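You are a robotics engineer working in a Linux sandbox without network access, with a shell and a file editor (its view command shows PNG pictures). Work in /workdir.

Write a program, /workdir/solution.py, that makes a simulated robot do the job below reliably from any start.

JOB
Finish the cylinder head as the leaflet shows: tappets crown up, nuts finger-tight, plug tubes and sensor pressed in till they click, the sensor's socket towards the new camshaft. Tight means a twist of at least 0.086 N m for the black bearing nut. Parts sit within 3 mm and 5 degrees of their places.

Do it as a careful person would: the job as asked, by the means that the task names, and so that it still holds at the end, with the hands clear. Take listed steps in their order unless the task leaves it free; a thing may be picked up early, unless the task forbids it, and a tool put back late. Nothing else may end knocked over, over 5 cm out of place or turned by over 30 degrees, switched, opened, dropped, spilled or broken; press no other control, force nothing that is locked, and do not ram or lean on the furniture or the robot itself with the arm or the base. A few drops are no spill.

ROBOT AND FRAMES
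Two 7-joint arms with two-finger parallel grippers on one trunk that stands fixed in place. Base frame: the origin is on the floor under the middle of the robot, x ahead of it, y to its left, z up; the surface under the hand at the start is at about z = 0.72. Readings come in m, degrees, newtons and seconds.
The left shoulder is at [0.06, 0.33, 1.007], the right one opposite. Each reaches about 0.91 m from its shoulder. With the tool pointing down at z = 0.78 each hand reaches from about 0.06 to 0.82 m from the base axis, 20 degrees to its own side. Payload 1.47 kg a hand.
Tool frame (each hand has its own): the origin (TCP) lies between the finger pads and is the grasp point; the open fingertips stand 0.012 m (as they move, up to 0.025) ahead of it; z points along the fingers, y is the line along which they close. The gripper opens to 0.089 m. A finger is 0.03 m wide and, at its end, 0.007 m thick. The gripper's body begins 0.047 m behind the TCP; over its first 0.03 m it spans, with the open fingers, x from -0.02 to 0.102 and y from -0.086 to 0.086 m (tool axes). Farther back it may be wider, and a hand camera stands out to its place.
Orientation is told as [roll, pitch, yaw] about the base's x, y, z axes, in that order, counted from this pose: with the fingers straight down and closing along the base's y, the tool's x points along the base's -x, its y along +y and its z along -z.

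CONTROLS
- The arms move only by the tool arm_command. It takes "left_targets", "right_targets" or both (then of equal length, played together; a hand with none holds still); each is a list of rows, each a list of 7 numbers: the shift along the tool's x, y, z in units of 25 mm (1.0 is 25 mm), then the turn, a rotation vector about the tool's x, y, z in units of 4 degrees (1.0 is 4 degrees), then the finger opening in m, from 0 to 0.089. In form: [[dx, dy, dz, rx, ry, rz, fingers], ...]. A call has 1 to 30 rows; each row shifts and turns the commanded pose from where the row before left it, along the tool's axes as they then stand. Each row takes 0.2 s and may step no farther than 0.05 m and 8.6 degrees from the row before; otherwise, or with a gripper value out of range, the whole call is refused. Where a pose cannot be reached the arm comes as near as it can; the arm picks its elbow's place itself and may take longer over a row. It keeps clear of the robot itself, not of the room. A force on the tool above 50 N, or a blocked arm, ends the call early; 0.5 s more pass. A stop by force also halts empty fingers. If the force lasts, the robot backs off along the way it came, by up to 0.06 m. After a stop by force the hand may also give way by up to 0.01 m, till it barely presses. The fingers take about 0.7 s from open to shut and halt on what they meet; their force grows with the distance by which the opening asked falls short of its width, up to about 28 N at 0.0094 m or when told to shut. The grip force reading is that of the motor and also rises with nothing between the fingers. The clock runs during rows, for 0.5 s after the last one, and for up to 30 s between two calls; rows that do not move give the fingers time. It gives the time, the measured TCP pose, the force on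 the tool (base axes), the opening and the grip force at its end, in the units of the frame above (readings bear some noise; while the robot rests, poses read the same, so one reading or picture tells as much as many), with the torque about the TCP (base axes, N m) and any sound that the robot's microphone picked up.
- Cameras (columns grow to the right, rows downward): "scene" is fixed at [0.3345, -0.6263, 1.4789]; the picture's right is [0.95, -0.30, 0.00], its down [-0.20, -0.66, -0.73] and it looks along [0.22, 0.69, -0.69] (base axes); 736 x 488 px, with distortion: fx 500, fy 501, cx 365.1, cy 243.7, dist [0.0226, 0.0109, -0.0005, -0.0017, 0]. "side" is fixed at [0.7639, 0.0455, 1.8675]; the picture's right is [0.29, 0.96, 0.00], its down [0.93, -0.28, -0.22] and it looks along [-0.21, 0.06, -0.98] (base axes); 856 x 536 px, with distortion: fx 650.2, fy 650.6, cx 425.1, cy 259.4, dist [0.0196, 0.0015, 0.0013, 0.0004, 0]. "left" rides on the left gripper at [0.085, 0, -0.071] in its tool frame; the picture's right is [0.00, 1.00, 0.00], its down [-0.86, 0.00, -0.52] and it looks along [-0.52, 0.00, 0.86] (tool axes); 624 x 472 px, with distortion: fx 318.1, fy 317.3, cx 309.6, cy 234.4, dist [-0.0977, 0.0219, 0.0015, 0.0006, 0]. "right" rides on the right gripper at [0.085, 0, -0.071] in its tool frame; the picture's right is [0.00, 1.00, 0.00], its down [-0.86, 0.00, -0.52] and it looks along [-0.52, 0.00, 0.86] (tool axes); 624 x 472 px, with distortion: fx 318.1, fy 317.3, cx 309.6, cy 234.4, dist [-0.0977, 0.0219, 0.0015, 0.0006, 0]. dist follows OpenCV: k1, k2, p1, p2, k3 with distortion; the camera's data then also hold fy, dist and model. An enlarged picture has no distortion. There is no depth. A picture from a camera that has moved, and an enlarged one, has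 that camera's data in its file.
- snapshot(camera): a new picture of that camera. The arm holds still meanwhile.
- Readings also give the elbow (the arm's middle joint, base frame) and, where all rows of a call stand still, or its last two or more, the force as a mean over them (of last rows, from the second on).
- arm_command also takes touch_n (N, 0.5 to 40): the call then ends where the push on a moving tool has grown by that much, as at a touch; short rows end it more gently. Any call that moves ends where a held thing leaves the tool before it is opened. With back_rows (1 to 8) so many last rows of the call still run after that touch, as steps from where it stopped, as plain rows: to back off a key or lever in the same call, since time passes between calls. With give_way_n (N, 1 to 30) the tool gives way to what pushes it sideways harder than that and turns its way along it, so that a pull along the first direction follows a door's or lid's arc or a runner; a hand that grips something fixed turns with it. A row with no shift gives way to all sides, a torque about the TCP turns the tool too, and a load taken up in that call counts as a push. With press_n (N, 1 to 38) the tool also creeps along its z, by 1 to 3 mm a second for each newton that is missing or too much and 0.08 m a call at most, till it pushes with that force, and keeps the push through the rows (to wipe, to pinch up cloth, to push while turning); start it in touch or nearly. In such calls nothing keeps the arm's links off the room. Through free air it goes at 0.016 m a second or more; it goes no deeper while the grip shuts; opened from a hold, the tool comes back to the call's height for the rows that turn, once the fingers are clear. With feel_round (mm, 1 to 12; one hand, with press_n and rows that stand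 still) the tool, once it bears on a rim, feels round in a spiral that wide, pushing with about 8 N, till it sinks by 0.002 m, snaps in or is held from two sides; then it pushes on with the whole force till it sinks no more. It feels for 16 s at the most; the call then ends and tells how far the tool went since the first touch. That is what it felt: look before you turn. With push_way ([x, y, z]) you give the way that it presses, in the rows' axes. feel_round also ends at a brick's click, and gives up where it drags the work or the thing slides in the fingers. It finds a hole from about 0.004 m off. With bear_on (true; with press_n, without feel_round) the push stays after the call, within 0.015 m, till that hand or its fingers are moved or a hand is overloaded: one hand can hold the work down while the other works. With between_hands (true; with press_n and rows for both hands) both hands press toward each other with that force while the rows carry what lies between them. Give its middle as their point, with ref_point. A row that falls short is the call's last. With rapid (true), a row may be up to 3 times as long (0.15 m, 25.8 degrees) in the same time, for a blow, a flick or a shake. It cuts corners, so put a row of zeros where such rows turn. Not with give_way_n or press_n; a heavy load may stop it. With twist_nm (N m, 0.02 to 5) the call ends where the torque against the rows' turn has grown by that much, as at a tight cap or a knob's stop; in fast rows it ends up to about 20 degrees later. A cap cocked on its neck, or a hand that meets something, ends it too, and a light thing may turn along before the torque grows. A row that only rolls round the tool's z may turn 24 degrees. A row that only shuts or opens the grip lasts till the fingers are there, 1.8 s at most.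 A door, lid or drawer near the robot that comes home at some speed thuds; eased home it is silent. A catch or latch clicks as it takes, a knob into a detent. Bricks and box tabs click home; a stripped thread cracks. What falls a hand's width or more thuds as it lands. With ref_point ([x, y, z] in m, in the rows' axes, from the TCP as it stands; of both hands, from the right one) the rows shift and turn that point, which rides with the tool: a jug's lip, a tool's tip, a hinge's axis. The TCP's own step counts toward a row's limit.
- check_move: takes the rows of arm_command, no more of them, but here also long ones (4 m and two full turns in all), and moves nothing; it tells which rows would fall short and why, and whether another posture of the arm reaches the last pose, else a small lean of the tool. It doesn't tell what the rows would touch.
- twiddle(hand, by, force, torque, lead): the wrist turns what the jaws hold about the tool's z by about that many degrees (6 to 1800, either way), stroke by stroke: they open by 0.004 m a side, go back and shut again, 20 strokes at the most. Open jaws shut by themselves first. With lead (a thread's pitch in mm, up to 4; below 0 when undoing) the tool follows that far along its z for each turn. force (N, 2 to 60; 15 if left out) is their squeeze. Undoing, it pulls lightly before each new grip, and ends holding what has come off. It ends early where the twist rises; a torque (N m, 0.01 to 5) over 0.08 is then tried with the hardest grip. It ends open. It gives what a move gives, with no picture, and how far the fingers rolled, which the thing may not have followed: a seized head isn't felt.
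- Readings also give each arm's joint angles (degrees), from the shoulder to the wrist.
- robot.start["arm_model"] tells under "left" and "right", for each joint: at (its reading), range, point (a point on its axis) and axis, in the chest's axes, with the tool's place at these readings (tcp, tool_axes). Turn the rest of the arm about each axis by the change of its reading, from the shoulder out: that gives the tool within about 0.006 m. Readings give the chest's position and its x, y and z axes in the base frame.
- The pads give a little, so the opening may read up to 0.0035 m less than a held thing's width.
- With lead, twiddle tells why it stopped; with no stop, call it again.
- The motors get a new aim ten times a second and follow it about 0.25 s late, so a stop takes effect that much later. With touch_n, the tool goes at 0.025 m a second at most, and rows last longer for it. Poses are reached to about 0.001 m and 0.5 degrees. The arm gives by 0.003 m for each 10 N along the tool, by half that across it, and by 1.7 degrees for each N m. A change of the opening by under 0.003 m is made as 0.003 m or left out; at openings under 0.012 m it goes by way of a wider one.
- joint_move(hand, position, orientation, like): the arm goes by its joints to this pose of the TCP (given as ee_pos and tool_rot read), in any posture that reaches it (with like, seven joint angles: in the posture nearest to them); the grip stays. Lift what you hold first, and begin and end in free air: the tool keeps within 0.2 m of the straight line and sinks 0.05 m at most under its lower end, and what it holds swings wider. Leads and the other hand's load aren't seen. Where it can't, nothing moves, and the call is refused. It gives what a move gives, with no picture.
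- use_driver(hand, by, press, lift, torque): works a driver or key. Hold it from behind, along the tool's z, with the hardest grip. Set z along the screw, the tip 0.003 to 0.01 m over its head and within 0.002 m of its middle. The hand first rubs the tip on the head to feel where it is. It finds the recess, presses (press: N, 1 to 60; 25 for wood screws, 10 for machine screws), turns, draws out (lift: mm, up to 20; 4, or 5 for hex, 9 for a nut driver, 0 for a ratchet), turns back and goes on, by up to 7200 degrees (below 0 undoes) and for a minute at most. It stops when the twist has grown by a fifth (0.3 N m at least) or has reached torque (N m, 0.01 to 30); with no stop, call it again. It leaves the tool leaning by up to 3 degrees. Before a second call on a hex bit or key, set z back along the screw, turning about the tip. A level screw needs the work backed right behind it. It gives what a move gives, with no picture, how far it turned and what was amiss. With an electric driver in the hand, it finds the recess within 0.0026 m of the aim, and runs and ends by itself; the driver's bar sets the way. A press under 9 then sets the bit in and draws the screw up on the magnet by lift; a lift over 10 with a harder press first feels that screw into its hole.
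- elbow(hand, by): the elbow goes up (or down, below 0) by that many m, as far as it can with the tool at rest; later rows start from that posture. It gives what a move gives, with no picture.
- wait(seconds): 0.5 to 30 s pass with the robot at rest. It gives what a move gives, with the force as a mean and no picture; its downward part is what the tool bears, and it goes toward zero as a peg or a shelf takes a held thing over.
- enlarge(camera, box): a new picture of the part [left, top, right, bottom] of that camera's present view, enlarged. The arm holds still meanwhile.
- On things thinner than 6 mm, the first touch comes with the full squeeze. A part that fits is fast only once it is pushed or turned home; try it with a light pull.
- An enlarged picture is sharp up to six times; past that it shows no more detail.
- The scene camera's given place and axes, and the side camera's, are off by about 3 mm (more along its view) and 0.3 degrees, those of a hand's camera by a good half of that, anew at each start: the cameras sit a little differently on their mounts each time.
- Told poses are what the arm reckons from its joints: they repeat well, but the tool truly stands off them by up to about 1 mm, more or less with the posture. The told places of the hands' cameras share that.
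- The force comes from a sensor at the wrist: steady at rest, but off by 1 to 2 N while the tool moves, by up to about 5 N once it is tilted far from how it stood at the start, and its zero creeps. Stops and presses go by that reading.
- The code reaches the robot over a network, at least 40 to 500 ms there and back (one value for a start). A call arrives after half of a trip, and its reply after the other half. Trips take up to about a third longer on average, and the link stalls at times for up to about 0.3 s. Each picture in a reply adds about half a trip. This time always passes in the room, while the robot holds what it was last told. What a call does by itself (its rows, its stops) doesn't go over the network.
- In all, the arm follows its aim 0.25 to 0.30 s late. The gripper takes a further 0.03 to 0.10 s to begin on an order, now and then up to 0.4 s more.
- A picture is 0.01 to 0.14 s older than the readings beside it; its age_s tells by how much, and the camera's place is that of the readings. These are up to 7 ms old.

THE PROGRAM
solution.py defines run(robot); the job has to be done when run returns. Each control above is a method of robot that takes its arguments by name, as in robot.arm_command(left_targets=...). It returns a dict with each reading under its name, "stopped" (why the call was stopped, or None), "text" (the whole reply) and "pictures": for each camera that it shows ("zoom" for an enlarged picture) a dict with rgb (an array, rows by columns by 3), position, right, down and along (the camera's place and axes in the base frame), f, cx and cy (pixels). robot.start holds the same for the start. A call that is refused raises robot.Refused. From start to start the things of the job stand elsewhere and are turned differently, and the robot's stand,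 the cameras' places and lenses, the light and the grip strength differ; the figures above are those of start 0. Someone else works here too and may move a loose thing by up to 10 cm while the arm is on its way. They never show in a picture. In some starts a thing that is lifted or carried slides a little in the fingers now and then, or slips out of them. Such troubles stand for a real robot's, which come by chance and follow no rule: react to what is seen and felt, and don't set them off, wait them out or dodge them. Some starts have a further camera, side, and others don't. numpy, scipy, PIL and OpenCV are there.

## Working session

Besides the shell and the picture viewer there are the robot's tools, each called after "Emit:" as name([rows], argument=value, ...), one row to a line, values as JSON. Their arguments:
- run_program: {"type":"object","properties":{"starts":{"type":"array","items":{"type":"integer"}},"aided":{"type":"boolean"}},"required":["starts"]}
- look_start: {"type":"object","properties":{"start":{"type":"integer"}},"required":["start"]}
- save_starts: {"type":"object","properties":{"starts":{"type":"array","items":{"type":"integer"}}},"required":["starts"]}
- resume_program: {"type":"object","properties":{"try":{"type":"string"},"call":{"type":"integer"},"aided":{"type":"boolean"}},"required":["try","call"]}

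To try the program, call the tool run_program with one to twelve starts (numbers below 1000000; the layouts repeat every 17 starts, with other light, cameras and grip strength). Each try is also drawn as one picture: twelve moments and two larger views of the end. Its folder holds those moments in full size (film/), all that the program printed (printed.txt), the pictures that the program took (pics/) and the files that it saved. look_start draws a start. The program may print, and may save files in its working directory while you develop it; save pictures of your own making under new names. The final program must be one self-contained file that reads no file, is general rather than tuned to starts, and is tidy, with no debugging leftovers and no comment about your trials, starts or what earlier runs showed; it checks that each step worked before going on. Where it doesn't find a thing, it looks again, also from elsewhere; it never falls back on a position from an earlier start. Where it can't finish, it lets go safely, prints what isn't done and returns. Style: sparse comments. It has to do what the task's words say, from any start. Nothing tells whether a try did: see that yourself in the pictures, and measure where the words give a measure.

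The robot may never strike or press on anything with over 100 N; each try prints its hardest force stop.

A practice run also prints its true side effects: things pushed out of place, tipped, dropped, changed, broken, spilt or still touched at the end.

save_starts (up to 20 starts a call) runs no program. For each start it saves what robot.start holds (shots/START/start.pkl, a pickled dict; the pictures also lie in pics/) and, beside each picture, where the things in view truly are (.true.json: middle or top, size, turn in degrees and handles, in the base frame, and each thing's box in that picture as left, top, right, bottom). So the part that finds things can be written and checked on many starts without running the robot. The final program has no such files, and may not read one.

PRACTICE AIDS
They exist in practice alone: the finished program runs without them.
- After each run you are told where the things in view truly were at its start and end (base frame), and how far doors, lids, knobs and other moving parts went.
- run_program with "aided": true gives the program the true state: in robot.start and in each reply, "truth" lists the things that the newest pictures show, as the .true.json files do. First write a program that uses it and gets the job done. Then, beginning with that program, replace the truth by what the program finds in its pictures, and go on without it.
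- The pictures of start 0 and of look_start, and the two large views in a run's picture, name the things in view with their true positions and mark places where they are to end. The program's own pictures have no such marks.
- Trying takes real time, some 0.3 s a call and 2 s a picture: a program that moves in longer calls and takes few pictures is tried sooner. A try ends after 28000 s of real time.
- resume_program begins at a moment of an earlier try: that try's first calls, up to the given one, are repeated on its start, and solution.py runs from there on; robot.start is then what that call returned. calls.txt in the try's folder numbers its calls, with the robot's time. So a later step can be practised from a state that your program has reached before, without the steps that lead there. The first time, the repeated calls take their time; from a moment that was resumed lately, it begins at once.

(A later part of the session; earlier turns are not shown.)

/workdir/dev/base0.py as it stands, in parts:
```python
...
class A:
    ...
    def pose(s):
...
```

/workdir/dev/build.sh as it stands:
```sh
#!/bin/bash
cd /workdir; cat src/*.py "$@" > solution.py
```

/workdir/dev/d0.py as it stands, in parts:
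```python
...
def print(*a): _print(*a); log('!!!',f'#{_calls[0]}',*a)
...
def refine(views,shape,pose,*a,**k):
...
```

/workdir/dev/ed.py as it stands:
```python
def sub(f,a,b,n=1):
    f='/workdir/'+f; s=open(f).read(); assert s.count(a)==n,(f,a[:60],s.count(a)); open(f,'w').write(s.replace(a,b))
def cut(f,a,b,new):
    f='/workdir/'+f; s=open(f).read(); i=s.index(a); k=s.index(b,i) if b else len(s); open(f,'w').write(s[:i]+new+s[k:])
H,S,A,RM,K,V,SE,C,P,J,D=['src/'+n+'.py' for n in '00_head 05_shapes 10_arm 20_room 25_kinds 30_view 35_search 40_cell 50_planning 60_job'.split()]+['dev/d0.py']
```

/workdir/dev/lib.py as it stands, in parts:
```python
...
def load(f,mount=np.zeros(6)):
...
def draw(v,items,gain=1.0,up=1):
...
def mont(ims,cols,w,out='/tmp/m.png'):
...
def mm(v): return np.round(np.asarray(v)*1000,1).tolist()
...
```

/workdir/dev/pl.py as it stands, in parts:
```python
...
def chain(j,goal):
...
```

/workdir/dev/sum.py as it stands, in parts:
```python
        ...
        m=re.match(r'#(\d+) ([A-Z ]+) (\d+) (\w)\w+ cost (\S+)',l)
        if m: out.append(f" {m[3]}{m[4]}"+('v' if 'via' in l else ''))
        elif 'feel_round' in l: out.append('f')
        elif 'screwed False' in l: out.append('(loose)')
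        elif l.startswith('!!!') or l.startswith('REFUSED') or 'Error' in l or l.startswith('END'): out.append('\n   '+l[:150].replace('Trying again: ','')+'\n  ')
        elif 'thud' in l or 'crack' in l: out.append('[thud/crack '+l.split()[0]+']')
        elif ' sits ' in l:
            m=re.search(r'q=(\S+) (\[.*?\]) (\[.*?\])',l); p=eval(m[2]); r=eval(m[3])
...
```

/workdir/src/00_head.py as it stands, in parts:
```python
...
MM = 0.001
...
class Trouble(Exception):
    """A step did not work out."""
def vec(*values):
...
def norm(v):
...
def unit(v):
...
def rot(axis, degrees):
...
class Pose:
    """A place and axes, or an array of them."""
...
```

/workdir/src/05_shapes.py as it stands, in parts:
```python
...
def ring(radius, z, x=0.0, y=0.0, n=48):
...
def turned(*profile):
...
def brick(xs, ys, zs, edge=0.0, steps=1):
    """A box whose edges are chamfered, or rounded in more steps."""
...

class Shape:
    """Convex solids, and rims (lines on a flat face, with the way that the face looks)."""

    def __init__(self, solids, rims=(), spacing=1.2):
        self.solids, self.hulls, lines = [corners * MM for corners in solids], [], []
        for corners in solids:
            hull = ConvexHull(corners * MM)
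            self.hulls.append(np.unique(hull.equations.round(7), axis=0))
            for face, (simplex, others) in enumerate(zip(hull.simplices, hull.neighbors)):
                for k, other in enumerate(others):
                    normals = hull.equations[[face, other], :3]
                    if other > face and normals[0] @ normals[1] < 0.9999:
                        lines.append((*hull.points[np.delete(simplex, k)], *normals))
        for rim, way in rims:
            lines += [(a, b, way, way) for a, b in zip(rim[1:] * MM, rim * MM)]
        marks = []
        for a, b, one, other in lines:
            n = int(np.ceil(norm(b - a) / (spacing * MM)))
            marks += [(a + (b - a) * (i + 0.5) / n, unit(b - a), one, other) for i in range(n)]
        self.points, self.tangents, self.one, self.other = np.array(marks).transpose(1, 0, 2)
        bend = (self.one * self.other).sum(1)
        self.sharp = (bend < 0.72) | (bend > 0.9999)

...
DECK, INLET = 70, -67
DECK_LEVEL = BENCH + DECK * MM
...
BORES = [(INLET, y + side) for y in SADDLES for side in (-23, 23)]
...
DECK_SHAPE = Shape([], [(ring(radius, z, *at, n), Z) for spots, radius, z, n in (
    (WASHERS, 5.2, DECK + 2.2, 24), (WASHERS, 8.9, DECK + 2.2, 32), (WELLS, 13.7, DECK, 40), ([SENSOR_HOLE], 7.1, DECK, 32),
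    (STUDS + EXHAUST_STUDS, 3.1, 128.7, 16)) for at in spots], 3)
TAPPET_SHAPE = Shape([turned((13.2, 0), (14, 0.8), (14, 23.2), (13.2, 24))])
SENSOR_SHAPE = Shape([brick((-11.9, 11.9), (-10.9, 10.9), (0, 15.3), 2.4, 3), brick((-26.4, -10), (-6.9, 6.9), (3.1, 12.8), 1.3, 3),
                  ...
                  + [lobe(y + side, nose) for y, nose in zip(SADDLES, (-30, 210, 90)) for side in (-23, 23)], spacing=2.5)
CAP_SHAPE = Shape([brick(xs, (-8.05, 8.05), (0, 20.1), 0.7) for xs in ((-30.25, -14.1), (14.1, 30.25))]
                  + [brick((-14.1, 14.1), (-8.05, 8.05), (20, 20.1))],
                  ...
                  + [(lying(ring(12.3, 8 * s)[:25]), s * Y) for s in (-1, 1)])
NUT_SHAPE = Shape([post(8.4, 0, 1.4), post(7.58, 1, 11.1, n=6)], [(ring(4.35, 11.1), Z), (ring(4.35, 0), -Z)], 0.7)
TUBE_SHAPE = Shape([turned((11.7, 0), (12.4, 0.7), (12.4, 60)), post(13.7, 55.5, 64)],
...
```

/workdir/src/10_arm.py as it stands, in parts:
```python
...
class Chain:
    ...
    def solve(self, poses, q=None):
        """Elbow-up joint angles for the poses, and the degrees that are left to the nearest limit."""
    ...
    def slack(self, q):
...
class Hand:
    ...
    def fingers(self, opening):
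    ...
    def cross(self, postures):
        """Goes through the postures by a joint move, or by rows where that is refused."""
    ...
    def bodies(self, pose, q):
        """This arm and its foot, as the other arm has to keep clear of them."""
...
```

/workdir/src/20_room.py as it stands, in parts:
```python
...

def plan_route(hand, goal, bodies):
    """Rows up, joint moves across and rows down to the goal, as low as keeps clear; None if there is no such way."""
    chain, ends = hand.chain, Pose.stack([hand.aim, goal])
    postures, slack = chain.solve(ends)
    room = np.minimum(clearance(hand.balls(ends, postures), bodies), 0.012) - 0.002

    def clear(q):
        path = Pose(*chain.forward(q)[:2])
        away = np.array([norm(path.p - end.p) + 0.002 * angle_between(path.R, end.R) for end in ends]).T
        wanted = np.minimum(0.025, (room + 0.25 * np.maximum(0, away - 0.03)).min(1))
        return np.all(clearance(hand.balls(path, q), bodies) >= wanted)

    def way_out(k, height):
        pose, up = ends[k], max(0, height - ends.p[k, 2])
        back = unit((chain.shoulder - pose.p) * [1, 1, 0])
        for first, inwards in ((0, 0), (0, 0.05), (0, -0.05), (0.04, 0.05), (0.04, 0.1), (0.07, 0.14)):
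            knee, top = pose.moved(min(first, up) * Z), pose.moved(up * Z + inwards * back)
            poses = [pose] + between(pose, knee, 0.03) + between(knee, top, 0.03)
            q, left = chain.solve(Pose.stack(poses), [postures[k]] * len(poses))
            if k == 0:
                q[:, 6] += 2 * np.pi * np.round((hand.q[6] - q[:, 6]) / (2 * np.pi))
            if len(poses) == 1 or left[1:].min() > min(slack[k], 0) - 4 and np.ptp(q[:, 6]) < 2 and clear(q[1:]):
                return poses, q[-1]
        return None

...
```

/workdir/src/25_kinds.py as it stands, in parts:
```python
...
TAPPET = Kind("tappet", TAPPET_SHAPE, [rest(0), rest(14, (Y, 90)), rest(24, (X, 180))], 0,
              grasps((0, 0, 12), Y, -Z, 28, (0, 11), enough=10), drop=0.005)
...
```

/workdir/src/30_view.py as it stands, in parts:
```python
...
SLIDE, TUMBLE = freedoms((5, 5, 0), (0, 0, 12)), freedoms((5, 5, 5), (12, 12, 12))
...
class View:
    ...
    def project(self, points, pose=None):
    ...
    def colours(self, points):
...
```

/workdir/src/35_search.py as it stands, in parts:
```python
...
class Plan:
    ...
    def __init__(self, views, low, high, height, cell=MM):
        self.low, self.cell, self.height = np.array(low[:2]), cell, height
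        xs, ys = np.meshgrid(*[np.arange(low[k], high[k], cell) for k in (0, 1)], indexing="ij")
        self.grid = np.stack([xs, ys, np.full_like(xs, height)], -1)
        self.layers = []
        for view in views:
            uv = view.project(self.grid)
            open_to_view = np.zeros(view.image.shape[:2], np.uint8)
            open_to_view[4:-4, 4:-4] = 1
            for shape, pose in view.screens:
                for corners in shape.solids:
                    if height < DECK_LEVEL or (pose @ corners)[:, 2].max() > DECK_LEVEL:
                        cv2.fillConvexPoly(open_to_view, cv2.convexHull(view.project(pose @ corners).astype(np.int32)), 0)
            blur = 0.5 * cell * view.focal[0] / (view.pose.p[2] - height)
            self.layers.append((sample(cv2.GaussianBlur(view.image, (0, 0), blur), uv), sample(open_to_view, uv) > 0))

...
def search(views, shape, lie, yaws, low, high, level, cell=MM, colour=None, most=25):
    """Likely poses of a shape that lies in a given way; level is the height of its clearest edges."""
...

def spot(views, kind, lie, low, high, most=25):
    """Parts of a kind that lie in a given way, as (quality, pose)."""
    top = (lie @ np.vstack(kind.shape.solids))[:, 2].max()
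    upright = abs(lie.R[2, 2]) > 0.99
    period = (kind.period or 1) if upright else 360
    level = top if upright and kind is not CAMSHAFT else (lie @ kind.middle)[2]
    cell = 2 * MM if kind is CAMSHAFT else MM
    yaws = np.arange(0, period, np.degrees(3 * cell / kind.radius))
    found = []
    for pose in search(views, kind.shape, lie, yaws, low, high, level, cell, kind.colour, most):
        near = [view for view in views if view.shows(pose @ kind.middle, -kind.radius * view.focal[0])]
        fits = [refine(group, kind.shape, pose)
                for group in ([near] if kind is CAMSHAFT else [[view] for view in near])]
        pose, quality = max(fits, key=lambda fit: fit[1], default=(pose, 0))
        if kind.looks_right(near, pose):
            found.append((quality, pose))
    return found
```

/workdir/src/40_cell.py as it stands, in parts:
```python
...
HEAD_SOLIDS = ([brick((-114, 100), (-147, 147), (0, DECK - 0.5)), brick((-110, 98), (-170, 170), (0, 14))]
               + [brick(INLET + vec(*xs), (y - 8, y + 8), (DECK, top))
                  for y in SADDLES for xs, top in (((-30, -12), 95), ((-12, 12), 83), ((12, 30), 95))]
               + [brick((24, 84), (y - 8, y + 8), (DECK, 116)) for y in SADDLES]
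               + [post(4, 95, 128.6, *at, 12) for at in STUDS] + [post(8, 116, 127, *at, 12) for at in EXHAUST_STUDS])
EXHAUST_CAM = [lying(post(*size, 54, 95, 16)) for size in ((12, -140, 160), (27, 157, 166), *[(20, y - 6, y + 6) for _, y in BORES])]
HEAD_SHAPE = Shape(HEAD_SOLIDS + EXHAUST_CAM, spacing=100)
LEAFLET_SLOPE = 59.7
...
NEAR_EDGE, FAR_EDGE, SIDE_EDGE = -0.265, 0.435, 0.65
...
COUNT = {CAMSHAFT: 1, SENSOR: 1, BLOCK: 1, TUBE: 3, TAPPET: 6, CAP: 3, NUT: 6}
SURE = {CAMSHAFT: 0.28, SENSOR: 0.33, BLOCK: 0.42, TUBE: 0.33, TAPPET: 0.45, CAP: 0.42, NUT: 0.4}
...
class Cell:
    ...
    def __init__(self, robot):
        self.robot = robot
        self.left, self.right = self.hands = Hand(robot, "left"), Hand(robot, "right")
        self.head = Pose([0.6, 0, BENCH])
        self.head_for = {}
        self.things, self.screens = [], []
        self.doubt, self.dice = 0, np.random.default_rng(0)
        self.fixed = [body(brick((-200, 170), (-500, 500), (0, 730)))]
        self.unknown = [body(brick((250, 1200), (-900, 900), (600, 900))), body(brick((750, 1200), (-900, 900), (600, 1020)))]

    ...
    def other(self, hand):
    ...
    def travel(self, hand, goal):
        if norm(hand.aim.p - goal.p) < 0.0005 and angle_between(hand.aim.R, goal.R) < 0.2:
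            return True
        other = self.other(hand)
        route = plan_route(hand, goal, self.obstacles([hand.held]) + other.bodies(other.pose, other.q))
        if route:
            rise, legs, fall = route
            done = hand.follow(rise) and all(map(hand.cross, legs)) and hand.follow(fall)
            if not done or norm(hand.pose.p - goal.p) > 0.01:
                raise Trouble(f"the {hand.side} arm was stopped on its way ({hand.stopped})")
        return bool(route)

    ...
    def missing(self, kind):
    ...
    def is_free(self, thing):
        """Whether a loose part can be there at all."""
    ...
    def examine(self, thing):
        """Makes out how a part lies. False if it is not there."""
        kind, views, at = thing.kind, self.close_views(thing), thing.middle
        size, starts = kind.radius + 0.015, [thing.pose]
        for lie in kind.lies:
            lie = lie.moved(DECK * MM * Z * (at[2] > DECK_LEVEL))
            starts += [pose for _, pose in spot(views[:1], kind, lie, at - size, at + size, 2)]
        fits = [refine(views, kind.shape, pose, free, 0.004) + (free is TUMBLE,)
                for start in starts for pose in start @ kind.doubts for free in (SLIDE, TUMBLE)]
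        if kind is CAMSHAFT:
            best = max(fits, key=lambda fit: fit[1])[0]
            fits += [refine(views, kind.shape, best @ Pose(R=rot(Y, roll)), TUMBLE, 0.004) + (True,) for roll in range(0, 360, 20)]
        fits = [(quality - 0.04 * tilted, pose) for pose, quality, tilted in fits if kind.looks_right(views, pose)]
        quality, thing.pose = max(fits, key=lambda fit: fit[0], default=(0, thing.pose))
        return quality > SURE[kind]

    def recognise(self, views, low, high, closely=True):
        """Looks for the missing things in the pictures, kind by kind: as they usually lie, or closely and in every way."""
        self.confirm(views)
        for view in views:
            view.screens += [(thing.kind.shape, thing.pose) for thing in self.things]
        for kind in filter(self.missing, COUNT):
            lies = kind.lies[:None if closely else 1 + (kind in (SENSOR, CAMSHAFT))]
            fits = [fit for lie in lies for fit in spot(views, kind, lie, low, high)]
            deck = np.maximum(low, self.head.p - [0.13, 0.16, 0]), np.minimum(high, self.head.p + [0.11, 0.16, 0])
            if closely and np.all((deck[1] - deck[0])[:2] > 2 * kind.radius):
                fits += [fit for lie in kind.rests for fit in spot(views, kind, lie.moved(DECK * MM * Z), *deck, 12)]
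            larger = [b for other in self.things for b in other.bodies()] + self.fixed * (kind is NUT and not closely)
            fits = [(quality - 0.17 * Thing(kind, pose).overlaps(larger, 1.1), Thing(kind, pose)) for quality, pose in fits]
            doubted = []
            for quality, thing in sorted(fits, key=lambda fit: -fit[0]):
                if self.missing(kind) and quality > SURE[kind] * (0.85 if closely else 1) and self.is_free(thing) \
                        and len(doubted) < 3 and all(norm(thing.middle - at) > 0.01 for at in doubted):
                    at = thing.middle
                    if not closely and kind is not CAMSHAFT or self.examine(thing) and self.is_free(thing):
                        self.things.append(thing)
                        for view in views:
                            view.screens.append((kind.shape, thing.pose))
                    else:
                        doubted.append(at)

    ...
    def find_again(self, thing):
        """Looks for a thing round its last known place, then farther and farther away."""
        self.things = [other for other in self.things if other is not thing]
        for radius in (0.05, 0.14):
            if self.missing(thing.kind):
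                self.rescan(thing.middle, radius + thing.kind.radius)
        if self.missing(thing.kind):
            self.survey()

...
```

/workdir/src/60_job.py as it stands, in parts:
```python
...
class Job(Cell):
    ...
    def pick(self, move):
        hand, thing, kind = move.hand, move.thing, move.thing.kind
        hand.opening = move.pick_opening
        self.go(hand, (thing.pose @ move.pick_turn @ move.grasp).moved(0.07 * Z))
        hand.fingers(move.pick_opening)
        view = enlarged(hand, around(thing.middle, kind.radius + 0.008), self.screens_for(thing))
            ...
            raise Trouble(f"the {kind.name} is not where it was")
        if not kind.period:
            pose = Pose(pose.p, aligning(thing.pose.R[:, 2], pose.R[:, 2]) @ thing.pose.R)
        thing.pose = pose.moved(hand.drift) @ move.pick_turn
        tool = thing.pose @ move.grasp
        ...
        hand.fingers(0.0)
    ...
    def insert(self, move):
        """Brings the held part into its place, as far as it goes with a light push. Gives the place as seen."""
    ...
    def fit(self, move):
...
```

View /tmp/m.png

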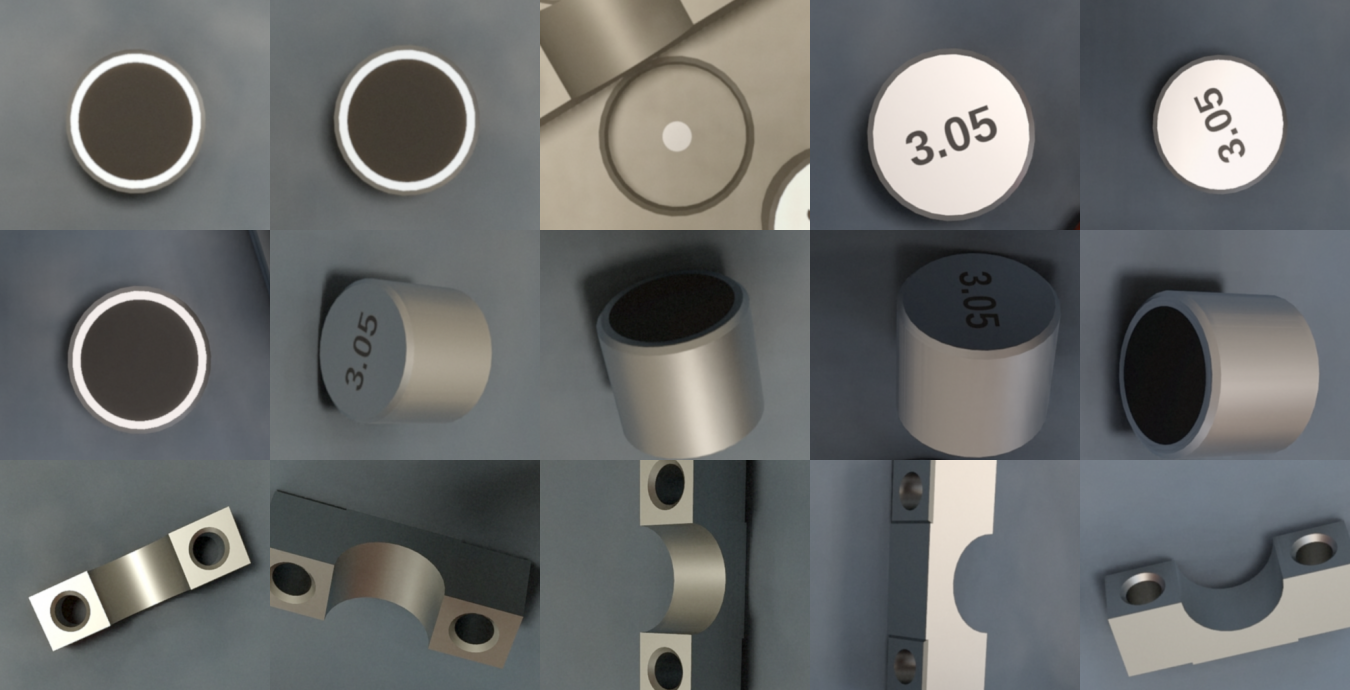

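```bash
cd /workdir/dev; cat >> lib.py <<'E'
def exam(f):
    d=pickle.load(open(f,'rb')); vs=[]
    for x in d['views']:
        v=View.__new__(View); v.__dict__.update(x); v.image=x['image'].astype(np.float32); v.told=Pose(*x['told']); v.pose=Pose(*x['pose'])
        v.screens=[(_shape(s),Pose(p,R)) for s,p,R in x['screens']]; v.rgb=v.image.astype(np.uint8); v.name=f[-8:-4]; vs.append(v)
    return {k.name:k for k in COUNT}[d['kind']],vs,Pose(*d['start']),Pose(*d['pose'])
def _shape(s):
    return HEAD_SHAPE if len(s)==len(HEAD_SHAPE.solids) else Shape(s,spacing=100)
E
python3 - <<'E'
from ed import *
sub(S,'''    """Convex solids, and rims (lines on a flat face, with the way that the face looks)."""

    def __init__(self, solids, rims=(), spacing=1.2):
        self.solids, self.hulls, lines = [corners * MM for corners in solids], [], []
''','''    """Convex solids, and rims (lines on a flat face, with the way that the face looks). Given edges replace the solids'."""

    def __init__(self, solids, rims=(), spacing=1.2, edges=()):
        self.solids, self.rims, self.hulls, lines = [corners * MM for corners in solids], rims, [], list(edges)
''')
sub(S,"if other > face and normals[0] @ normals[1] < 0.9999:","if other > face and normals[0] @ normals[1] < 0.9999 and not edges:")
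sub(S,'''class Shape:''','''def extruded(profile, half):
    """The edges of an (x, z) profile, taken anticlockwise, that is drawn out along y."""
    points = np.insert(np.array(profile, float), 1, 0, axis=1) * MM
    following, side = np.roll(points, -1, 0), half * MM * Y
    normals = unit(np.cross(Y, following - points))
    edges = [(a + s * side, b + s * side, n, s * Y) for a, b, n in zip(points, following, normals) for s in (-1, 1)]
    return edges + [(a - side, a + side, n, m) for a, n, m in zip(points, normals, np.roll(normals, 1, 0)) if n @ m < 0.7]


class Shape:''')
E
cat > a.py <<'E'
from lib import *
def make(L,W,he,hm,r,zc,rt,rb,rb2,xm):
    arch=[(x,z+zc) for x,z,_ in ring(r,0,n=32)[16::-1]]; arch=[(arch[0][0],0)]+[a for a in arch if a[1]>0.3]+[(arch[-1][0],0)]
    prof=[(-L,0),*arch,(L,0),(L,he),(xm,he),(xm,hm),(-xm,hm),(-xm,he),(-L,he)]
    sol=[brick(xs,(-W,W),(0,he)) for xs in ((-L,-r),(r,L))]+[brick((-r,r),(-W,W),(r+zc,he))]
    return Shape(sol,[(ring(q,z,x,n=24),way) for x in (-21.1,21.1) for q,z,way in ((rt,he,Z),(rb,0,-Z))],edges=extruded(prof,W))
D=[exam(f'../runs/026_start{r}/exam{n:04d}.pkl') for r,n in ((34,482),(34,658),(47,264),(47,395),(47,326),(47,837))]
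P=[d[3] for d in D]
def score(x,upd=False):
    s=make(*x); q=[]
    for i,d in enumerate(D):
        p,qq=refine(d[1],s,P[i],TUMBLE,0.0015); q.append(qq)
        if upd: P[i]=p
    return np.array(q)
x=np.array([30.1,8.05,19.6,20.2,12.3,-1,4.5,5.9,4.4,14.1]); print(score(x,True))
for it in range(2):
  for k in (0,1,2,3,4,5,6,7,9):
    c=[x+np.eye(10)[k]*d for d in (np.array([-.6,-.3,0,.3,.6]) if it==0 else np.array([-.2,0,.2]))]
    x=max(c,key=lambda y:score(y).mean()); score(x,True)
  print(x,score(x))
for p in P: print(mm(p@vec(0,0,.01)),p.R[2].round(2))
s=make(*x); mont([draw(D[i][1][k],[(s,P[i])],1.5) for i,k in ((0,1),(1,1),(2,2),(4,0))],4,400)
E
rm -f /tmp/m.png; python3 a.py
```

```text
[0.65 0.51 0.59 0.6  0.66 0.65]
[30.1   8.05 19.3  19.9  12.9  -0.7   4.5   5.6   4.4  13.5 ] [0.73 0.54 0.71 0.71 0.75 0.68]
[30.1   8.05 19.3  20.1  12.7  -0.5   4.5   5.6   4.4  13.7 ] [0.76 0.55 0.74 0.75 0.79 0.69]
[588.3, -351.0, 730.7] [-0. -0. -1.]
[636.5, -222.6, 730.1] [-0. -0.  1.]
[367.3, -349.2, 728.3] [-0.  1.  0.]
[649.3, -316.2, 728.3] [-0.  1.  0.]
[643.9, -152.9, 730.3] [-0.  0.  1.]
[527.0, 119.2, 800.6] [-0.   -0.01  1.  ]
```

View /tmp/m.png

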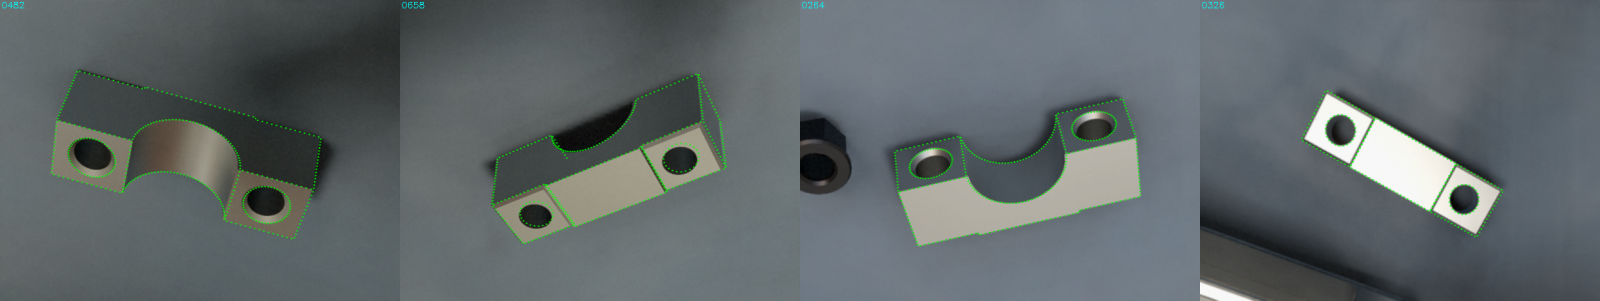

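```bash
cd /workdir/dev; python3 - <<'E'
from ed import *
cut(S,"CAP_SHAPE = Shape(","NUT_SHAPE =",'''CAP_SIDE = [(30.1, 0), (30.1, 19.3), (13.7, 19.3), (13.7, 20.1)]
CAP_SHAPE = Shape([brick(xs, (-8.05, 8.05), zs) for xs, zs in
                   (((-30.1, -12.7), (0, 20)), ((12.7, 30.1), (0, 20)), ((-12.7, 12.7), (12.2, 20)))],
                  [(ring(r, z, x, n=24), way) for x in (-21.1, 21.1) for r, z, way in ((4.5, 20.1, Z), (5.6, 0, -Z))]
                  + [(np.array([(s * x, y, 20.1) for x, y in ((14.3, 7.4), (29.5, 7.4), (29.5, -7.4), (14.3, -7.4))]), Z)
                     for s in (-1, 1)],
                  edges=extruded([*(ring(12.7, 0, n=32)[16::-1, :2] * [1, 0.96]), *CAP_SIDE, *(vec(-1, 1) * CAP_SIDE[::-1])], 8.05))
''')
sub(S,"TAPPET_SHAPE = Shape([turned((13.2, 0), (14, 0.8), (14, 23.2), (13.2, 24))])","TAPPET_SHAPE = Shape([turned((13.2, 0), (14, 0.8), (14, 23.2), (13.2, 24))])")
sub(SE,'''                for corners in shape.solids:
                    if height''','''                for rim, _ in shape.rims if height > DECK_LEVEL else ():
                    cv2.polylines(open_to_view, [view.project(pose @ (rim * MM)).astype(np.int32)], False, 0,
                                  int(3 + 0.002 * view.focal[0] / norm(view.pose.p - pose.p)))
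                for corners in shape.solids:
                    if height''')
sub(C,"HEAD_SHAPE = Shape(HEAD_SOLIDS + EXHAUST_CAM, spacing=100)",'''HEAD_SHAPE = Shape(HEAD_SOLIDS + EXHAUST_CAM, DECK_SHAPE.rims + [(ring(14.8, DECK, *at), Z) for at in BORES], 100)''')
sub(SE,'''def spot(views''','''def right_way_round(views, pose):
    """A tappet's pose, turned end for end if its dark hollow is seen at the other end."""
    votes = 0
    for view, (z, sign) in itertools.product(views, ((0, -1), (24, 1))):
        facing = sign * pose.R[:, 2] @ unit(view.pose.p - pose.p)
        inner, *rim = [np.median(view.colours(pose @ (ring(r, z) * MM)).sum(1)) for r in (9.7, 11.9, 12.4, 12.9)]
        votes += (facing > 0.3) * facing * sign * np.clip(inner / max(rim) - 0.68, -0.3, 0.3)
    return pose if votes >= 0 else pose @ Pose(24 * MM * Z, rot(X, 180))


def spot(views''')
sub(C,'''        return quality > SURE[kind]
''','''        if kind is TAPPET:
            thing.pose = right_way_round(views, thing.pose)
        return quality > SURE[kind]
''')
sub(J,'''        if not kind.period:
''','''        if kind is TAPPET and not self.doubt and right_way_round([view], pose) is not pose:
            raise Trouble("the tappet is not crown up")
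        if not kind.period:
''')
sub(C,'''            doubted = []
            for quality, thing in sorted(fits, key=lambda fit: -fit[0]):
                if self.missing(kind) and quality > SURE[kind] * (0.85 if closely else 1) and self.is_free(thing) \\
                        and len(doubted) < 3 and all(norm(thing.middle - at) > 0.01 for at in doubted):
''','''            doubted = self.mistaken.setdefault(kind, [])
            most = len(doubted) + 3
            for quality, thing in sorted(fits, key=lambda fit: -fit[0]):
                if self.missing(kind) and quality > SURE[kind] * (0.85 if closely else 1) and self.is_free(thing) \\
                        and len(doubted) < most and all(norm(thing.middle - at) > 0.008 for at in doubted):
''')
sub(C,"        self.things, self.screens = [], []\n","        self.things, self.screens, self.mistaken = [], [], {}\n")
sub(C,"        self.things = [other for other in self.things if other is not thing]\n","        self.things, self.mistaken = [other for other in self.things if other is not thing], {}\n")
# route
sub(RM,"    postures, slack = chain.solve(ends)\n","    postures, slack = chain.solve(ends)\n    postures[0] = hand.q\n")
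sub(RM,'''            if k == 0:
                q[:, 6] += 2 * np.pi * np.round((hand.q[6] - q[:, 6]) / (2 * np.pi))
            if len(poses) == 1 or left[1:].min() > min(slack[k], 0) - 4 and np.ptp(q[:, 6]) < 2 and clear(q[1:]):
                return poses, q[-1]
''','''            q[:, 6] += 2 * np.pi * np.round((postures[k, 6] - q[:, 6]) / (2 * np.pi))
            if len(poses) == 1:
                return poses, postures[k]
            if left[1:].min() > np.clip(slack[k], -20, 0) - 4 and np.ptp(q[:, 6]) < 2 and clear(q[1:]):
                return poses, q[-1]
''')
sub(RM,"def plan_route(hand, goal, bodies):","def plan_route(hand, goal, bodies, edge=0.0):")
sub(RM,'''        for first, inwards in ((0, 0),''','''        from_edge = [(0, -min(up, 0.09))] * bool(k == 0 and up > 0.03 and hand.held and pose.p[0] < edge + 0.1)
        for first, inwards in (*from_edge, (0, 0),''')
sub(C,"other.bodies(other.pose, other.q))","other.bodies(other.pose, other.q),\n                           self.head.p[0] + NEAR_EDGE)")
E
cat > a.py <<'E'
from lib import *
for r,n in ((34,482),(34,658),(47,264),(47,395),(47,326),(47,837)):
    k,vs,a,p=exam(f'../runs/026_start{r}/exam{n:04d}.pkl')
    print(r,n,[round(refine(vs,k.shape,p@t,TUMBLE,.004)[1],2) for t in (Pose(),Pose(.02*Z,rot(X,180)))],end='; ')
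print()
for r,n in ((34,88),(34,176),(34,1175),(47,85),(47,118),(47,142),(34,957),(47,932)):
    k,vs,a,p=exam(f'../runs/026_start{r}/exam{n:04d}.pkl')
    print(r,n,[round(right_way_round(v,p).R[:,2]@(Z if abs(p.R[2,2])>.5 else X),1) for v in (vs,vs[:1],vs[1:2],vs[2:])],
      [round(float(np.median(v.colours(p@(ring(9.7,z)*MM)).sum(1))/max(np.median(v.colours(p@(ring(q,z)*MM)).sum(1)) for q in (11.9,12.4,12.9))),2) for v in vs for z,s in ((0,-1),(24,1)) if s*p.R[:,2]@unit(v.pose.p-p.p)>.3])
E
python3 a.py | sed 's/np.float64//g'
```

```text
34 482 [0.75, 0.37]; 34 658 [0.58, 0.32]; 47 264 [0.75, 0.35]; 47 395 [0.76, 0.36]; 47 326 [0.81, 0.36]; 47 837 [0.75, 0.38]; 
34 88 [(-1.0), (-1.0), (-1.0), (-1.0)] [0.14, 0.16, 0.18]
34 176 [(-1.0), (-1.0), (-1.0), (-1.0)] [0.13, 0.22, 0.23]
34 1175 [(1.0), (1.0), (1.0), (1.0)] [0.99, 1.03, 1.0]
47 85 [(1.0), (1.0), (1.0), (1.0)] [1.0, 1.0, 1.0]
47 118 [(1.0), (1.0), (1.0), (1.0)] [1.0, 0.99, 1.0]
47 142 [(-1.0), (-1.0), (-1.0), (-1.0)] [0.13, 0.2, 0.25]
34 957 [(-1.0), (-1.0), (-1.0), (-1.0)] [0.98, 0.18]
47 932 [(0.7), (0.7), (0.7), (0.7)] [0.81, 0.11]
```

```bash
cd /workdir; sed -i 's/inner \/ max(rim) - 0.68, -0.3, 0.3/inner \/ max(rim) - 0.55, -0.3, 0.3/' src/35_search.py; python3 - <<'E'
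import sys; sys.path.insert(0,'dev')
from ed import *
sub('dev/sum.py',"        elif 'feel_round' in l","""        elif ' examine ' in l:
            m=re.search(r'examine (.*?) (True|False) .* z \\[.*, (\\S+)\\]',l); out.append(f"<{m[1][-3:]} z{m[3]}>" if m[2]=='True' else 'x')
        elif 'thread False' in l: out.append('(nothread)')
        elif 'feel_round' in l""")
sub('dev/sum.py',"out.append('\\n   '+l[:150].replace('Trying again: ','')+'\\n  ')","out.append(' {'+l[:110].replace('Trying again: ','').replace('!!! ','').replace(' out of the fingers.','')+'}')")
sub('dev/sum.py',"""+('v' if 'via' in l else ''))""","""+('d' if 'drag1' in l else 'V' if re.search(r'drop0\\.0\\d',l) else 'v' if 'via' in l else ''))""")
E
dev/build.sh dev/d0.py
```

```text
(no output)
```

Emit:
run_program(starts=[36,40,47,26])

```text
start 36: the program crashed; ended at 2544 s after 865 calls; force stops 0; side effects: ch nut3 is still touched; picture: runs/027_start36/film.png
truly, at the start (base frame, m): bucket tappet middle [0.596, 0.249, 0.732], turned -104.0 degrees; bucket tappet middle [0.461, 0.203, 0.732], turned -53.0 degrees; bucket tappet middle [0.563, 0.195, 0.732], turned 166.0 degrees; bucket tappet middle [0.619, 0.341, 0.732], turned -136.0 degrees; bucket tappet middle [0.804, 0.302, 0.732], turned -17.0 degrees; bucket tappet middle [0.477, 0.118, 0.732], turned 0.0 degrees; inlet camshaft middle [0.809, -0.03, 0.74], turned 88.0 degrees; bearing cap middle [0.636, -0.293, 0.73], turned -154.0 degrees; bearing cap middle [0.526, -0.338, 0.73], turned 101.0 degrees; bearing cap middle [0.719, -0.449, 0.73], turned -142.0 degrees; black bearing nut middle [0.567, -0.389, 0.725], turned -13.0 degrees; black bearing nut middle [0.478, -0.204, 0.725], turned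 -14.0 degrees; plug tube middle [0.433, 0.093, 0.733], turned 133.0 degrees; black bearing nut middle [0.493, -0.436, 0.725], turned -80.0 degrees; black bearing nut middle [0.75, -0.386, 0.725], turned 150.0 degrees; plug tube middle [0.773, 0.174, 0.733], turned 54.0 degrees
truly, at the end (base frame, m): bucket tappet middle [0.598, -0.029, 0.788], turned 133.0 degrees; bucket tappet middle [0.598, -0.157, 0.788], turned 8.0 degrees; bucket tappet middle [0.598, -0.076, 0.788], turned -1.0 degrees; bucket tappet middle [0.598, 0.007, 0.788], turned 55.0 degrees; bucket tappet middle [0.598, 0.052, 0.788], turned -112.0 degrees; bucket tappet middle [0.598, -0.111, 0.788], turned 61.0 degrees; inlet camshaft middle [0.868, 0.386, 0.74], turned 82.0 degrees; bearing cap middle [0.598, -0.051, 0.826], turned -90.0 degrees; bearing cap middle [0.599, 0.03, 0.826], turned 90.0 degrees; bearing cap middle [0.598, -0.133, 0.826], turned -90.0 degrees; black bearing nut middle [0.567, -0.389, 0.725], turned -13.0 degrees; black bearing nut middle [0.478, -0.204, 0.725], turned -14.0 degrees; plug tube middle [0.433, 0.093, 0.733], turned 133.0 degrees; black bearing nut middle [0.493, -0.436, 0.725], turned -80.0 degrees; black bearing nut middle [0.577, -0.133, 0.875], turned -30.0 degrees; plug tube middle [0.482, 0.212, 0.733], turned -82.0 degrees
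Trying again: a tappet slipped out of the fingers.
Trying again: a camshaft slipped out of the fingers.
Trying again: the left arm does not get there.
Traceback (most recent call last):
  File "solution.py", line 1820, in run
    try: _run(Spy(robot))
         ~~~~^^^^^^^^^^^^
  File "solution.py", line 1713, in run
    job.fill(place)
    ~~~~~~~~^^^^^^^
  File "solution.py", line 1813, in fill
    try: _fill(j,place)
         ~~~~~^^^^^^^^^
  File "solution.py", line 1680, in fill
    self.fit(move)
    ~~~~~~~~^^^^^^
  File "solution.py", line 1624, in fit
    goal = self.insert(move)
  File "solution.py", line 1545, in insert
    now = self.see_grip(hand)
  File "solution.py", line 1767, in g
    _last['fits']=[]; b=before(*a,**k); r=f(*a,**k); after(r,b,*a,**k); return r
                                                     ~~~~~^^^^^^^^^^^^
  File "solution.py", line 1771, in _grip
    log(f'  #{_calls[0]} grip q={q[0]:.2f} q0={_last["fits"][0][1]:.2f} max={max(x[1] for x in _last["fits"]):.2f} tool:',mm(d@(r@h.held.kind.middle-b@h.held.kind.middle)),dg(d@r.R@b.R.T@d.T),f'w{h.width*1000:.1f}'); shot(_last['view'],[(h.held.kind.shape,r.moved(-h.drift))],f'grip {q[0]:.2f}')
                                 ~^^^
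IndexError: list index out of range

start 40: the program crashed; ended at 1013 s after 464 calls; force stops 0; side effects: ch nut2 is still touched; picture: runs/027_start40/film.png
truly, at the start (base frame, m): bucket tappet middle [0.736, 0.058, 0.732], turned -99.0 degrees; bucket tappet middle [0.468, 0.122, 0.732], turned 23.0 degrees; bucket tappet middle [0.774, 0.005, 0.732], turned 28.0 degrees; bucket tappet middle [0.538, 0.186, 0.732], turned -138.0 degrees; bucket tappet middle [0.391, 0.357, 0.732], turned 96.0 degrees; bucket tappet middle [0.606, 0.264, 0.732], turned -79.0 degrees; inlet camshaft middle [0.287, 0.008, 0.74], turned 87.0 degrees; bearing cap middle [0.47, -0.346, 0.73], turned -88.0 degrees; bearing cap middle [0.607, -0.329, 0.73], turned 10.0 degrees; bearing cap middle [0.603, -0.47, 0.73], turned -62.0 degrees; black bearing nut middle [0.382, -0.201, 0.725], turned 173.0 degrees; black bearing nut middle [0.543, -0.526, 0.725], turned 2.0 degrees; plug tube middle [0.639, -0.066, 0.733], turned -119.0 degrees; black bearing nut middle [0.504, -0.503, 0.725], turned 153.0 degrees; black bearing nut middle [0.513, -0.409, 0.725], turned 0.0 degrees; plug tube middle [0.369, 0.12, 0.733], turned 32.0 degrees
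truly, at the end (base frame, m): bucket tappet middle [0.448, -0.043, 0.788], turned 144.0 degrees; bucket tappet middle [0.448, -0.207, 0.788], turned 125.0 degrees; bucket tappet middle [0.448, 0.003, 0.788], turned -31.0 degrees; bucket tappet middle [0.448, -0.161, 0.788], turned -6.0 degrees; bucket tappet middle [0.448, -0.125, 0.788], turned -17.0 degrees; bucket tappet middle [0.448, -0.08, 0.788], turned -68.0 degrees; inlet camshaft middle [0.448, -0.089, 0.815], turned -90.0 degrees; bearing cap middle [0.448, -0.102, 0.826], turned 90.0 degrees; bearing cap middle [0.448, -0.02, 0.826], turned 90.0 degrees; bearing cap middle [0.448, -0.184, 0.826], turned 90.0 degrees; black bearing nut middle [0.382, -0.201, 0.725], turned 173.0 degrees; black bearing nut middle [0.543, -0.526, 0.725], turned 2.0 degrees; plug tube middle [0.639, -0.066, 0.733], turned -119.0 degrees; black bearing nut middle [0.427, -0.185, 0.876], turned 30.0 degrees; black bearing nut middle [0.513, -0.409, 0.725], turned 0.0 degrees; plug tube middle [0.369, 0.12, 0.733], turned 32.0 degrees
Traceback (most recent call last):
  File "solution.py", line 1820, in run
    try: _run(Spy(robot))
         ~~~~^^^^^^^^^^^^
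  File "solution.py", line 1713, in run
    job.fill(place)
    ~~~~~~~~^^^^^^^
  File "solution.py", line 1813, in fill
    try: _fill(j,place)
         ~~~~~^^^^^^^^^
  File "solution.py", line 1680, in fill
    self.fit(move)
    ~~~~~~~~^^^^^^
  File "solution.py", line 1624, in fit
    goal = self.insert(move)
  File "solution.py", line 1545, in insert
    now = self.see_grip(hand)
  File "solution.py", line 1767, in g
    _last['fits']=[]; b=before(*a,**k); r=f(*a,**k); after(r,b,*a,**k); return r
                                                     ~~~~~^^^^^^^^^^^^
  File "solution.py", line 1771, in _grip
    log(f'  #{_calls[0]} grip q={q[0]:.2f} q0={_last["fits"][0][1]:.2f} max={max(x[1] for x in _last["fits"]):.2f} tool:',mm(d@(r@h.held.kind.middle-b@h.held.kind.middle)),dg(d@r.R@b.R.T@d.T),f'w{h.width*1000:.1f}'); shot(_last['view'],[(h.held.kind.shape,r.moved(-h.drift))],f'grip {q[0]:.2f}')
                                 ~^^^
IndexError: list index out of range

start 47: the program crashed; ended at 996 s after 481 calls; force stops 0; side effects: ch nut2 is still touched; picture: runs/027_start47/film.png
truly, at the start (base frame, m): bucket tappet middle [0.546, 0.366, 0.732], turned -134.0 degrees; bucket tappet middle [0.477, 0.311, 0.732], turned -134.0 degrees; bucket tappet middle [0.631, 0.446, 0.732], turned -34.0 degrees; bucket tappet middle [0.56, 0.439, 0.732], turned -40.0 degrees; bucket tappet middle [0.44, 0.228, 0.732], turned 24.0 degrees; bucket tappet middle [0.397, 0.451, 0.732], turned -113.0 degrees; inlet camshaft middle [0.327, 0.182, 0.749], turned -91.0 degrees; bearing cap middle [0.643, -0.154, 0.73], turned -9.0 degrees; bearing cap middle [0.617, -0.299, 0.73], turned -167.0 degrees; bearing cap middle [0.36, -0.317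, 0.73], turned -69.0 degrees; black bearing nut middle [0.436, -0.287, 0.725], turned 70.0 degrees; black bearing nut middle [0.392, -0.38, 0.725], turned -139.0 degrees; plug tube middle [0.41, 0.351, 0.733], turned -78.0 degrees; black bearing nut middle [0.426, -0.495, 0.725], turned 23.0 degrees; black bearing nut middle [0.44, -0.331, 0.725], turned 6.0 degrees; plug tube middle [0.723, 0.189, 0.733], turned 4.0 degrees
truly, at the end (base frame, m): bucket tappet middle [0.448, -0.025, 0.788], turned -151.0 degrees; bucket tappet middle [0.448, 0.057, 0.788], turned -128.0 degrees; bucket tappet middle [0.448, 0.021, 0.788], turned -35.0 degrees; bucket tappet middle [0.448, 0.103, 0.788], turned 144.0 degrees; bucket tappet middle [0.448, -0.107, 0.788], turned 81.0 degrees; bucket tappet middle [0.448, -0.061, 0.788], turned -128.0 degrees; inlet camshaft middle [0.448, 0.011, 0.815], turned -90.0 degrees; bearing cap middle [0.448, -0.083, 0.826], turned 90.0 degrees; bearing cap middle [0.448, -0.002, 0.826], turned -90.0 degrees; bearing cap middle [0.448, 0.08, 0.826], turned 90.0 degrees; black bearing nut middle [0.372, -0.207, 0.727], turned -162.0 degrees; black bearing nut middle [0.392, -0.38, 0.725], turned -139.0 degrees; plug tube middle [0.41, 0.351, 0.733], turned -78.0 degrees; black bearing nut middle [0.427, -0.085, 0.875], turned -90.0 degrees; black bearing nut middle [0.44, -0.331, 0.725], turned 6.0 degrees; plug tube middle [0.723, 0.189, 0.733], turned 4.0 degrees
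Trying again: a tappet slipped out of the fingers.
Trying again: a bearing cap slipped out of the fingers.
Trying again: a nut slipped out of the fingers.
Traceback (most recent call last):
  File "solution.py", line 1820, in run
    try: _run(Spy(robot))
         ~~~~^^^^^^^^^^^^
  File "solution.py", line 1713, in run
    job.fill(place)
    ~~~~~~~~^^^^^^^
  File "solution.py", line 1813, in fill
    try: _fill(j,place)
         ~~~~~^^^^^^^^^
  File "solution.py", line 1680, in fill
    self.fit(move)
    ~~~~~~~~^^^^^^
  File "solution.py", line 1624, in fit
    goal = self.insert(move)
  File "solution.py", line 1545, in insert
    now = self.see_grip(hand)
  File "solution.py", line 1767, in g
    _last['fits']=[]; b=before(*a,**k); r=f(*a,**k); after(r,b,*a,**k); return r
                                                     ~~~~~^^^^^^^^^^^^
  File "solution.py", line 1771, in _grip
    log(f'  #{_calls[0]} grip q={q[0]:.2f} q0={_last["fits"][0][1]:.2f} max={max(x[1] for x in _last["fits"]):.2f} tool:',mm(d@(r@h.held.kind.middle-b@h.held.kind.middle)),dg(d@r.R@b.R.T@d.T),f'w{h.width*1000:.1f}'); shot(_last['view'],[(h.held.kind.shape,r.moved(-h.drift))],f'grip {q[0]:.2f}')
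                                 ~^^^
IndexError: list index out of range

start 26: the program crashed; ended at 1127 s after 529 calls; force stops 0; side effects: ch nut0 is still touched; picture: runs/027_start26/film.png
truly, at the start (base frame, m): bucket tappet middle [0.318, 0.13, 0.732], turned 180.0 degrees; bucket tappet middle [0.72, 0.146, 0.732], turned 86.0 degrees; bucket tappet middle [0.441, 0.045, 0.732], turned -176.0 degrees; bucket tappet middle [0.517, 0.364, 0.732], turned -24.0 degrees; bucket tappet middle [0.772, 0.342, 0.732], turned -131.0 degrees; bucket tappet middle [0.658, 0.34, 0.732], turned 126.0 degrees; inlet camshaft middle [0.377, 0.061, 0.75], turned -90.0 degrees; bearing cap middle [0.428, -0.443, 0.73], turned 126.0 degrees; bearing cap middle [0.526, -0.233, 0.73], turned 72.0 degrees; bearing cap middle [0.429, -0.282, 0.73], turned 20.0 degrees; black bearing nut middle [0.565, -0.284, 0.725], turned -62.0 degrees; black bearing nut middle [0.587, -0.167, 0.725], turned 73.0 degrees; plug tube middle [0.822, 0.138, 0.733], turned 54.0 degrees; black bearing nut middle [0.479, -0.351, 0.725], turned -150.0 degrees; black bearing nut middle [0.38, -0.264, 0.725], turned -165.0 degrees; plug tube middle [0.474, 0.286, 0.733], turned 2.0 degrees
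truly, at the end (base frame, m): bucket tappet middle [0.498, -0.057, 0.788], turned -59.0 degrees; bucket tappet middle [0.498, 0.071, 0.788], turned 34.0 degrees; bucket tappet middle [0.498, 0.153, 0.788], turned 110.0 degrees; bucket tappet middle [0.498, 0.025, 0.788], turned 33.0 degrees; bucket tappet middle [0.498, 0.107, 0.788], turned 32.0 degrees; bucket tappet middle [0.498, -0.011, 0.788], turned -172.0 degrees; inlet camshaft middle [0.498, 0.061, 0.815], turned -90.0 degrees; bearing cap middle [0.498, 0.13, 0.826], turned -90.0 degrees; bearing cap middle [0.498, 0.048, 0.826], turned 90.0 degrees; bearing cap middle [0.498, -0.034, 0.826], turned 90.0 degrees; black bearing nut middle [0.477, -0.034, 0.874], turned 150.0 degrees; black bearing nut middle [0.587, -0.167, 0.725], turned 73.0 degrees; plug tube middle [0.822, 0.138, 0.733], turned 54.0 degrees; black bearing nut middle [0.479, -0.351, 0.725], turned -150.0 degrees; black bearing nut middle [0.38, -0.264, 0.725], turned -165.0 degrees; plug tube middle [0.474, 0.286, 0.733], turned 2.0 degrees
Traceback (most recent call last):
  File "solution.py", line 1820, in run
    try: _run(Spy(robot))
         ~~~~^^^^^^^^^^^^
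  File "solution.py", line 1713, in run
    job.fill(place)
    ~~~~~~~~^^^^^^^
  File "solution.py", line 1813, in fill
    try: _fill(j,place)
         ~~~~~^^^^^^^^^
  File "solution.py", line 1680, in fill
    self.fit(move)
    ~~~~~~~~^^^^^^
  File "solution.py", line 1624, in fit
    goal = self.insert(move)
  File "solution.py", line 1545, in insert
    now = self.see_grip(hand)
  File "solution.py", line 1767, in g
    _last['fits']=[]; b=before(*a,**k); r=f(*a,**k); after(r,b,*a,**k); return r
                                                     ~~~~~^^^^^^^^^^^^
  File "solution.py", line 1771, in _grip
    log(f'  #{_calls[0]} grip q={q[0]:.2f} q0={_last["fits"][0][1]:.2f} max={max(x[1] for x in _last["fits"]):.2f} tool:',mm(d@(r@h.held.kind.middle-b@h.held.kind.middle)),dg(d@r.R@b.R.T@d.T),f'w{h.width*1000:.1f}'); shot(_last['view'],[(h.held.kind.shape,r.moved(-h.drift))],f'grip {q[0]:.2f}')
                                 ~^^^
IndexError: list index out of range
```

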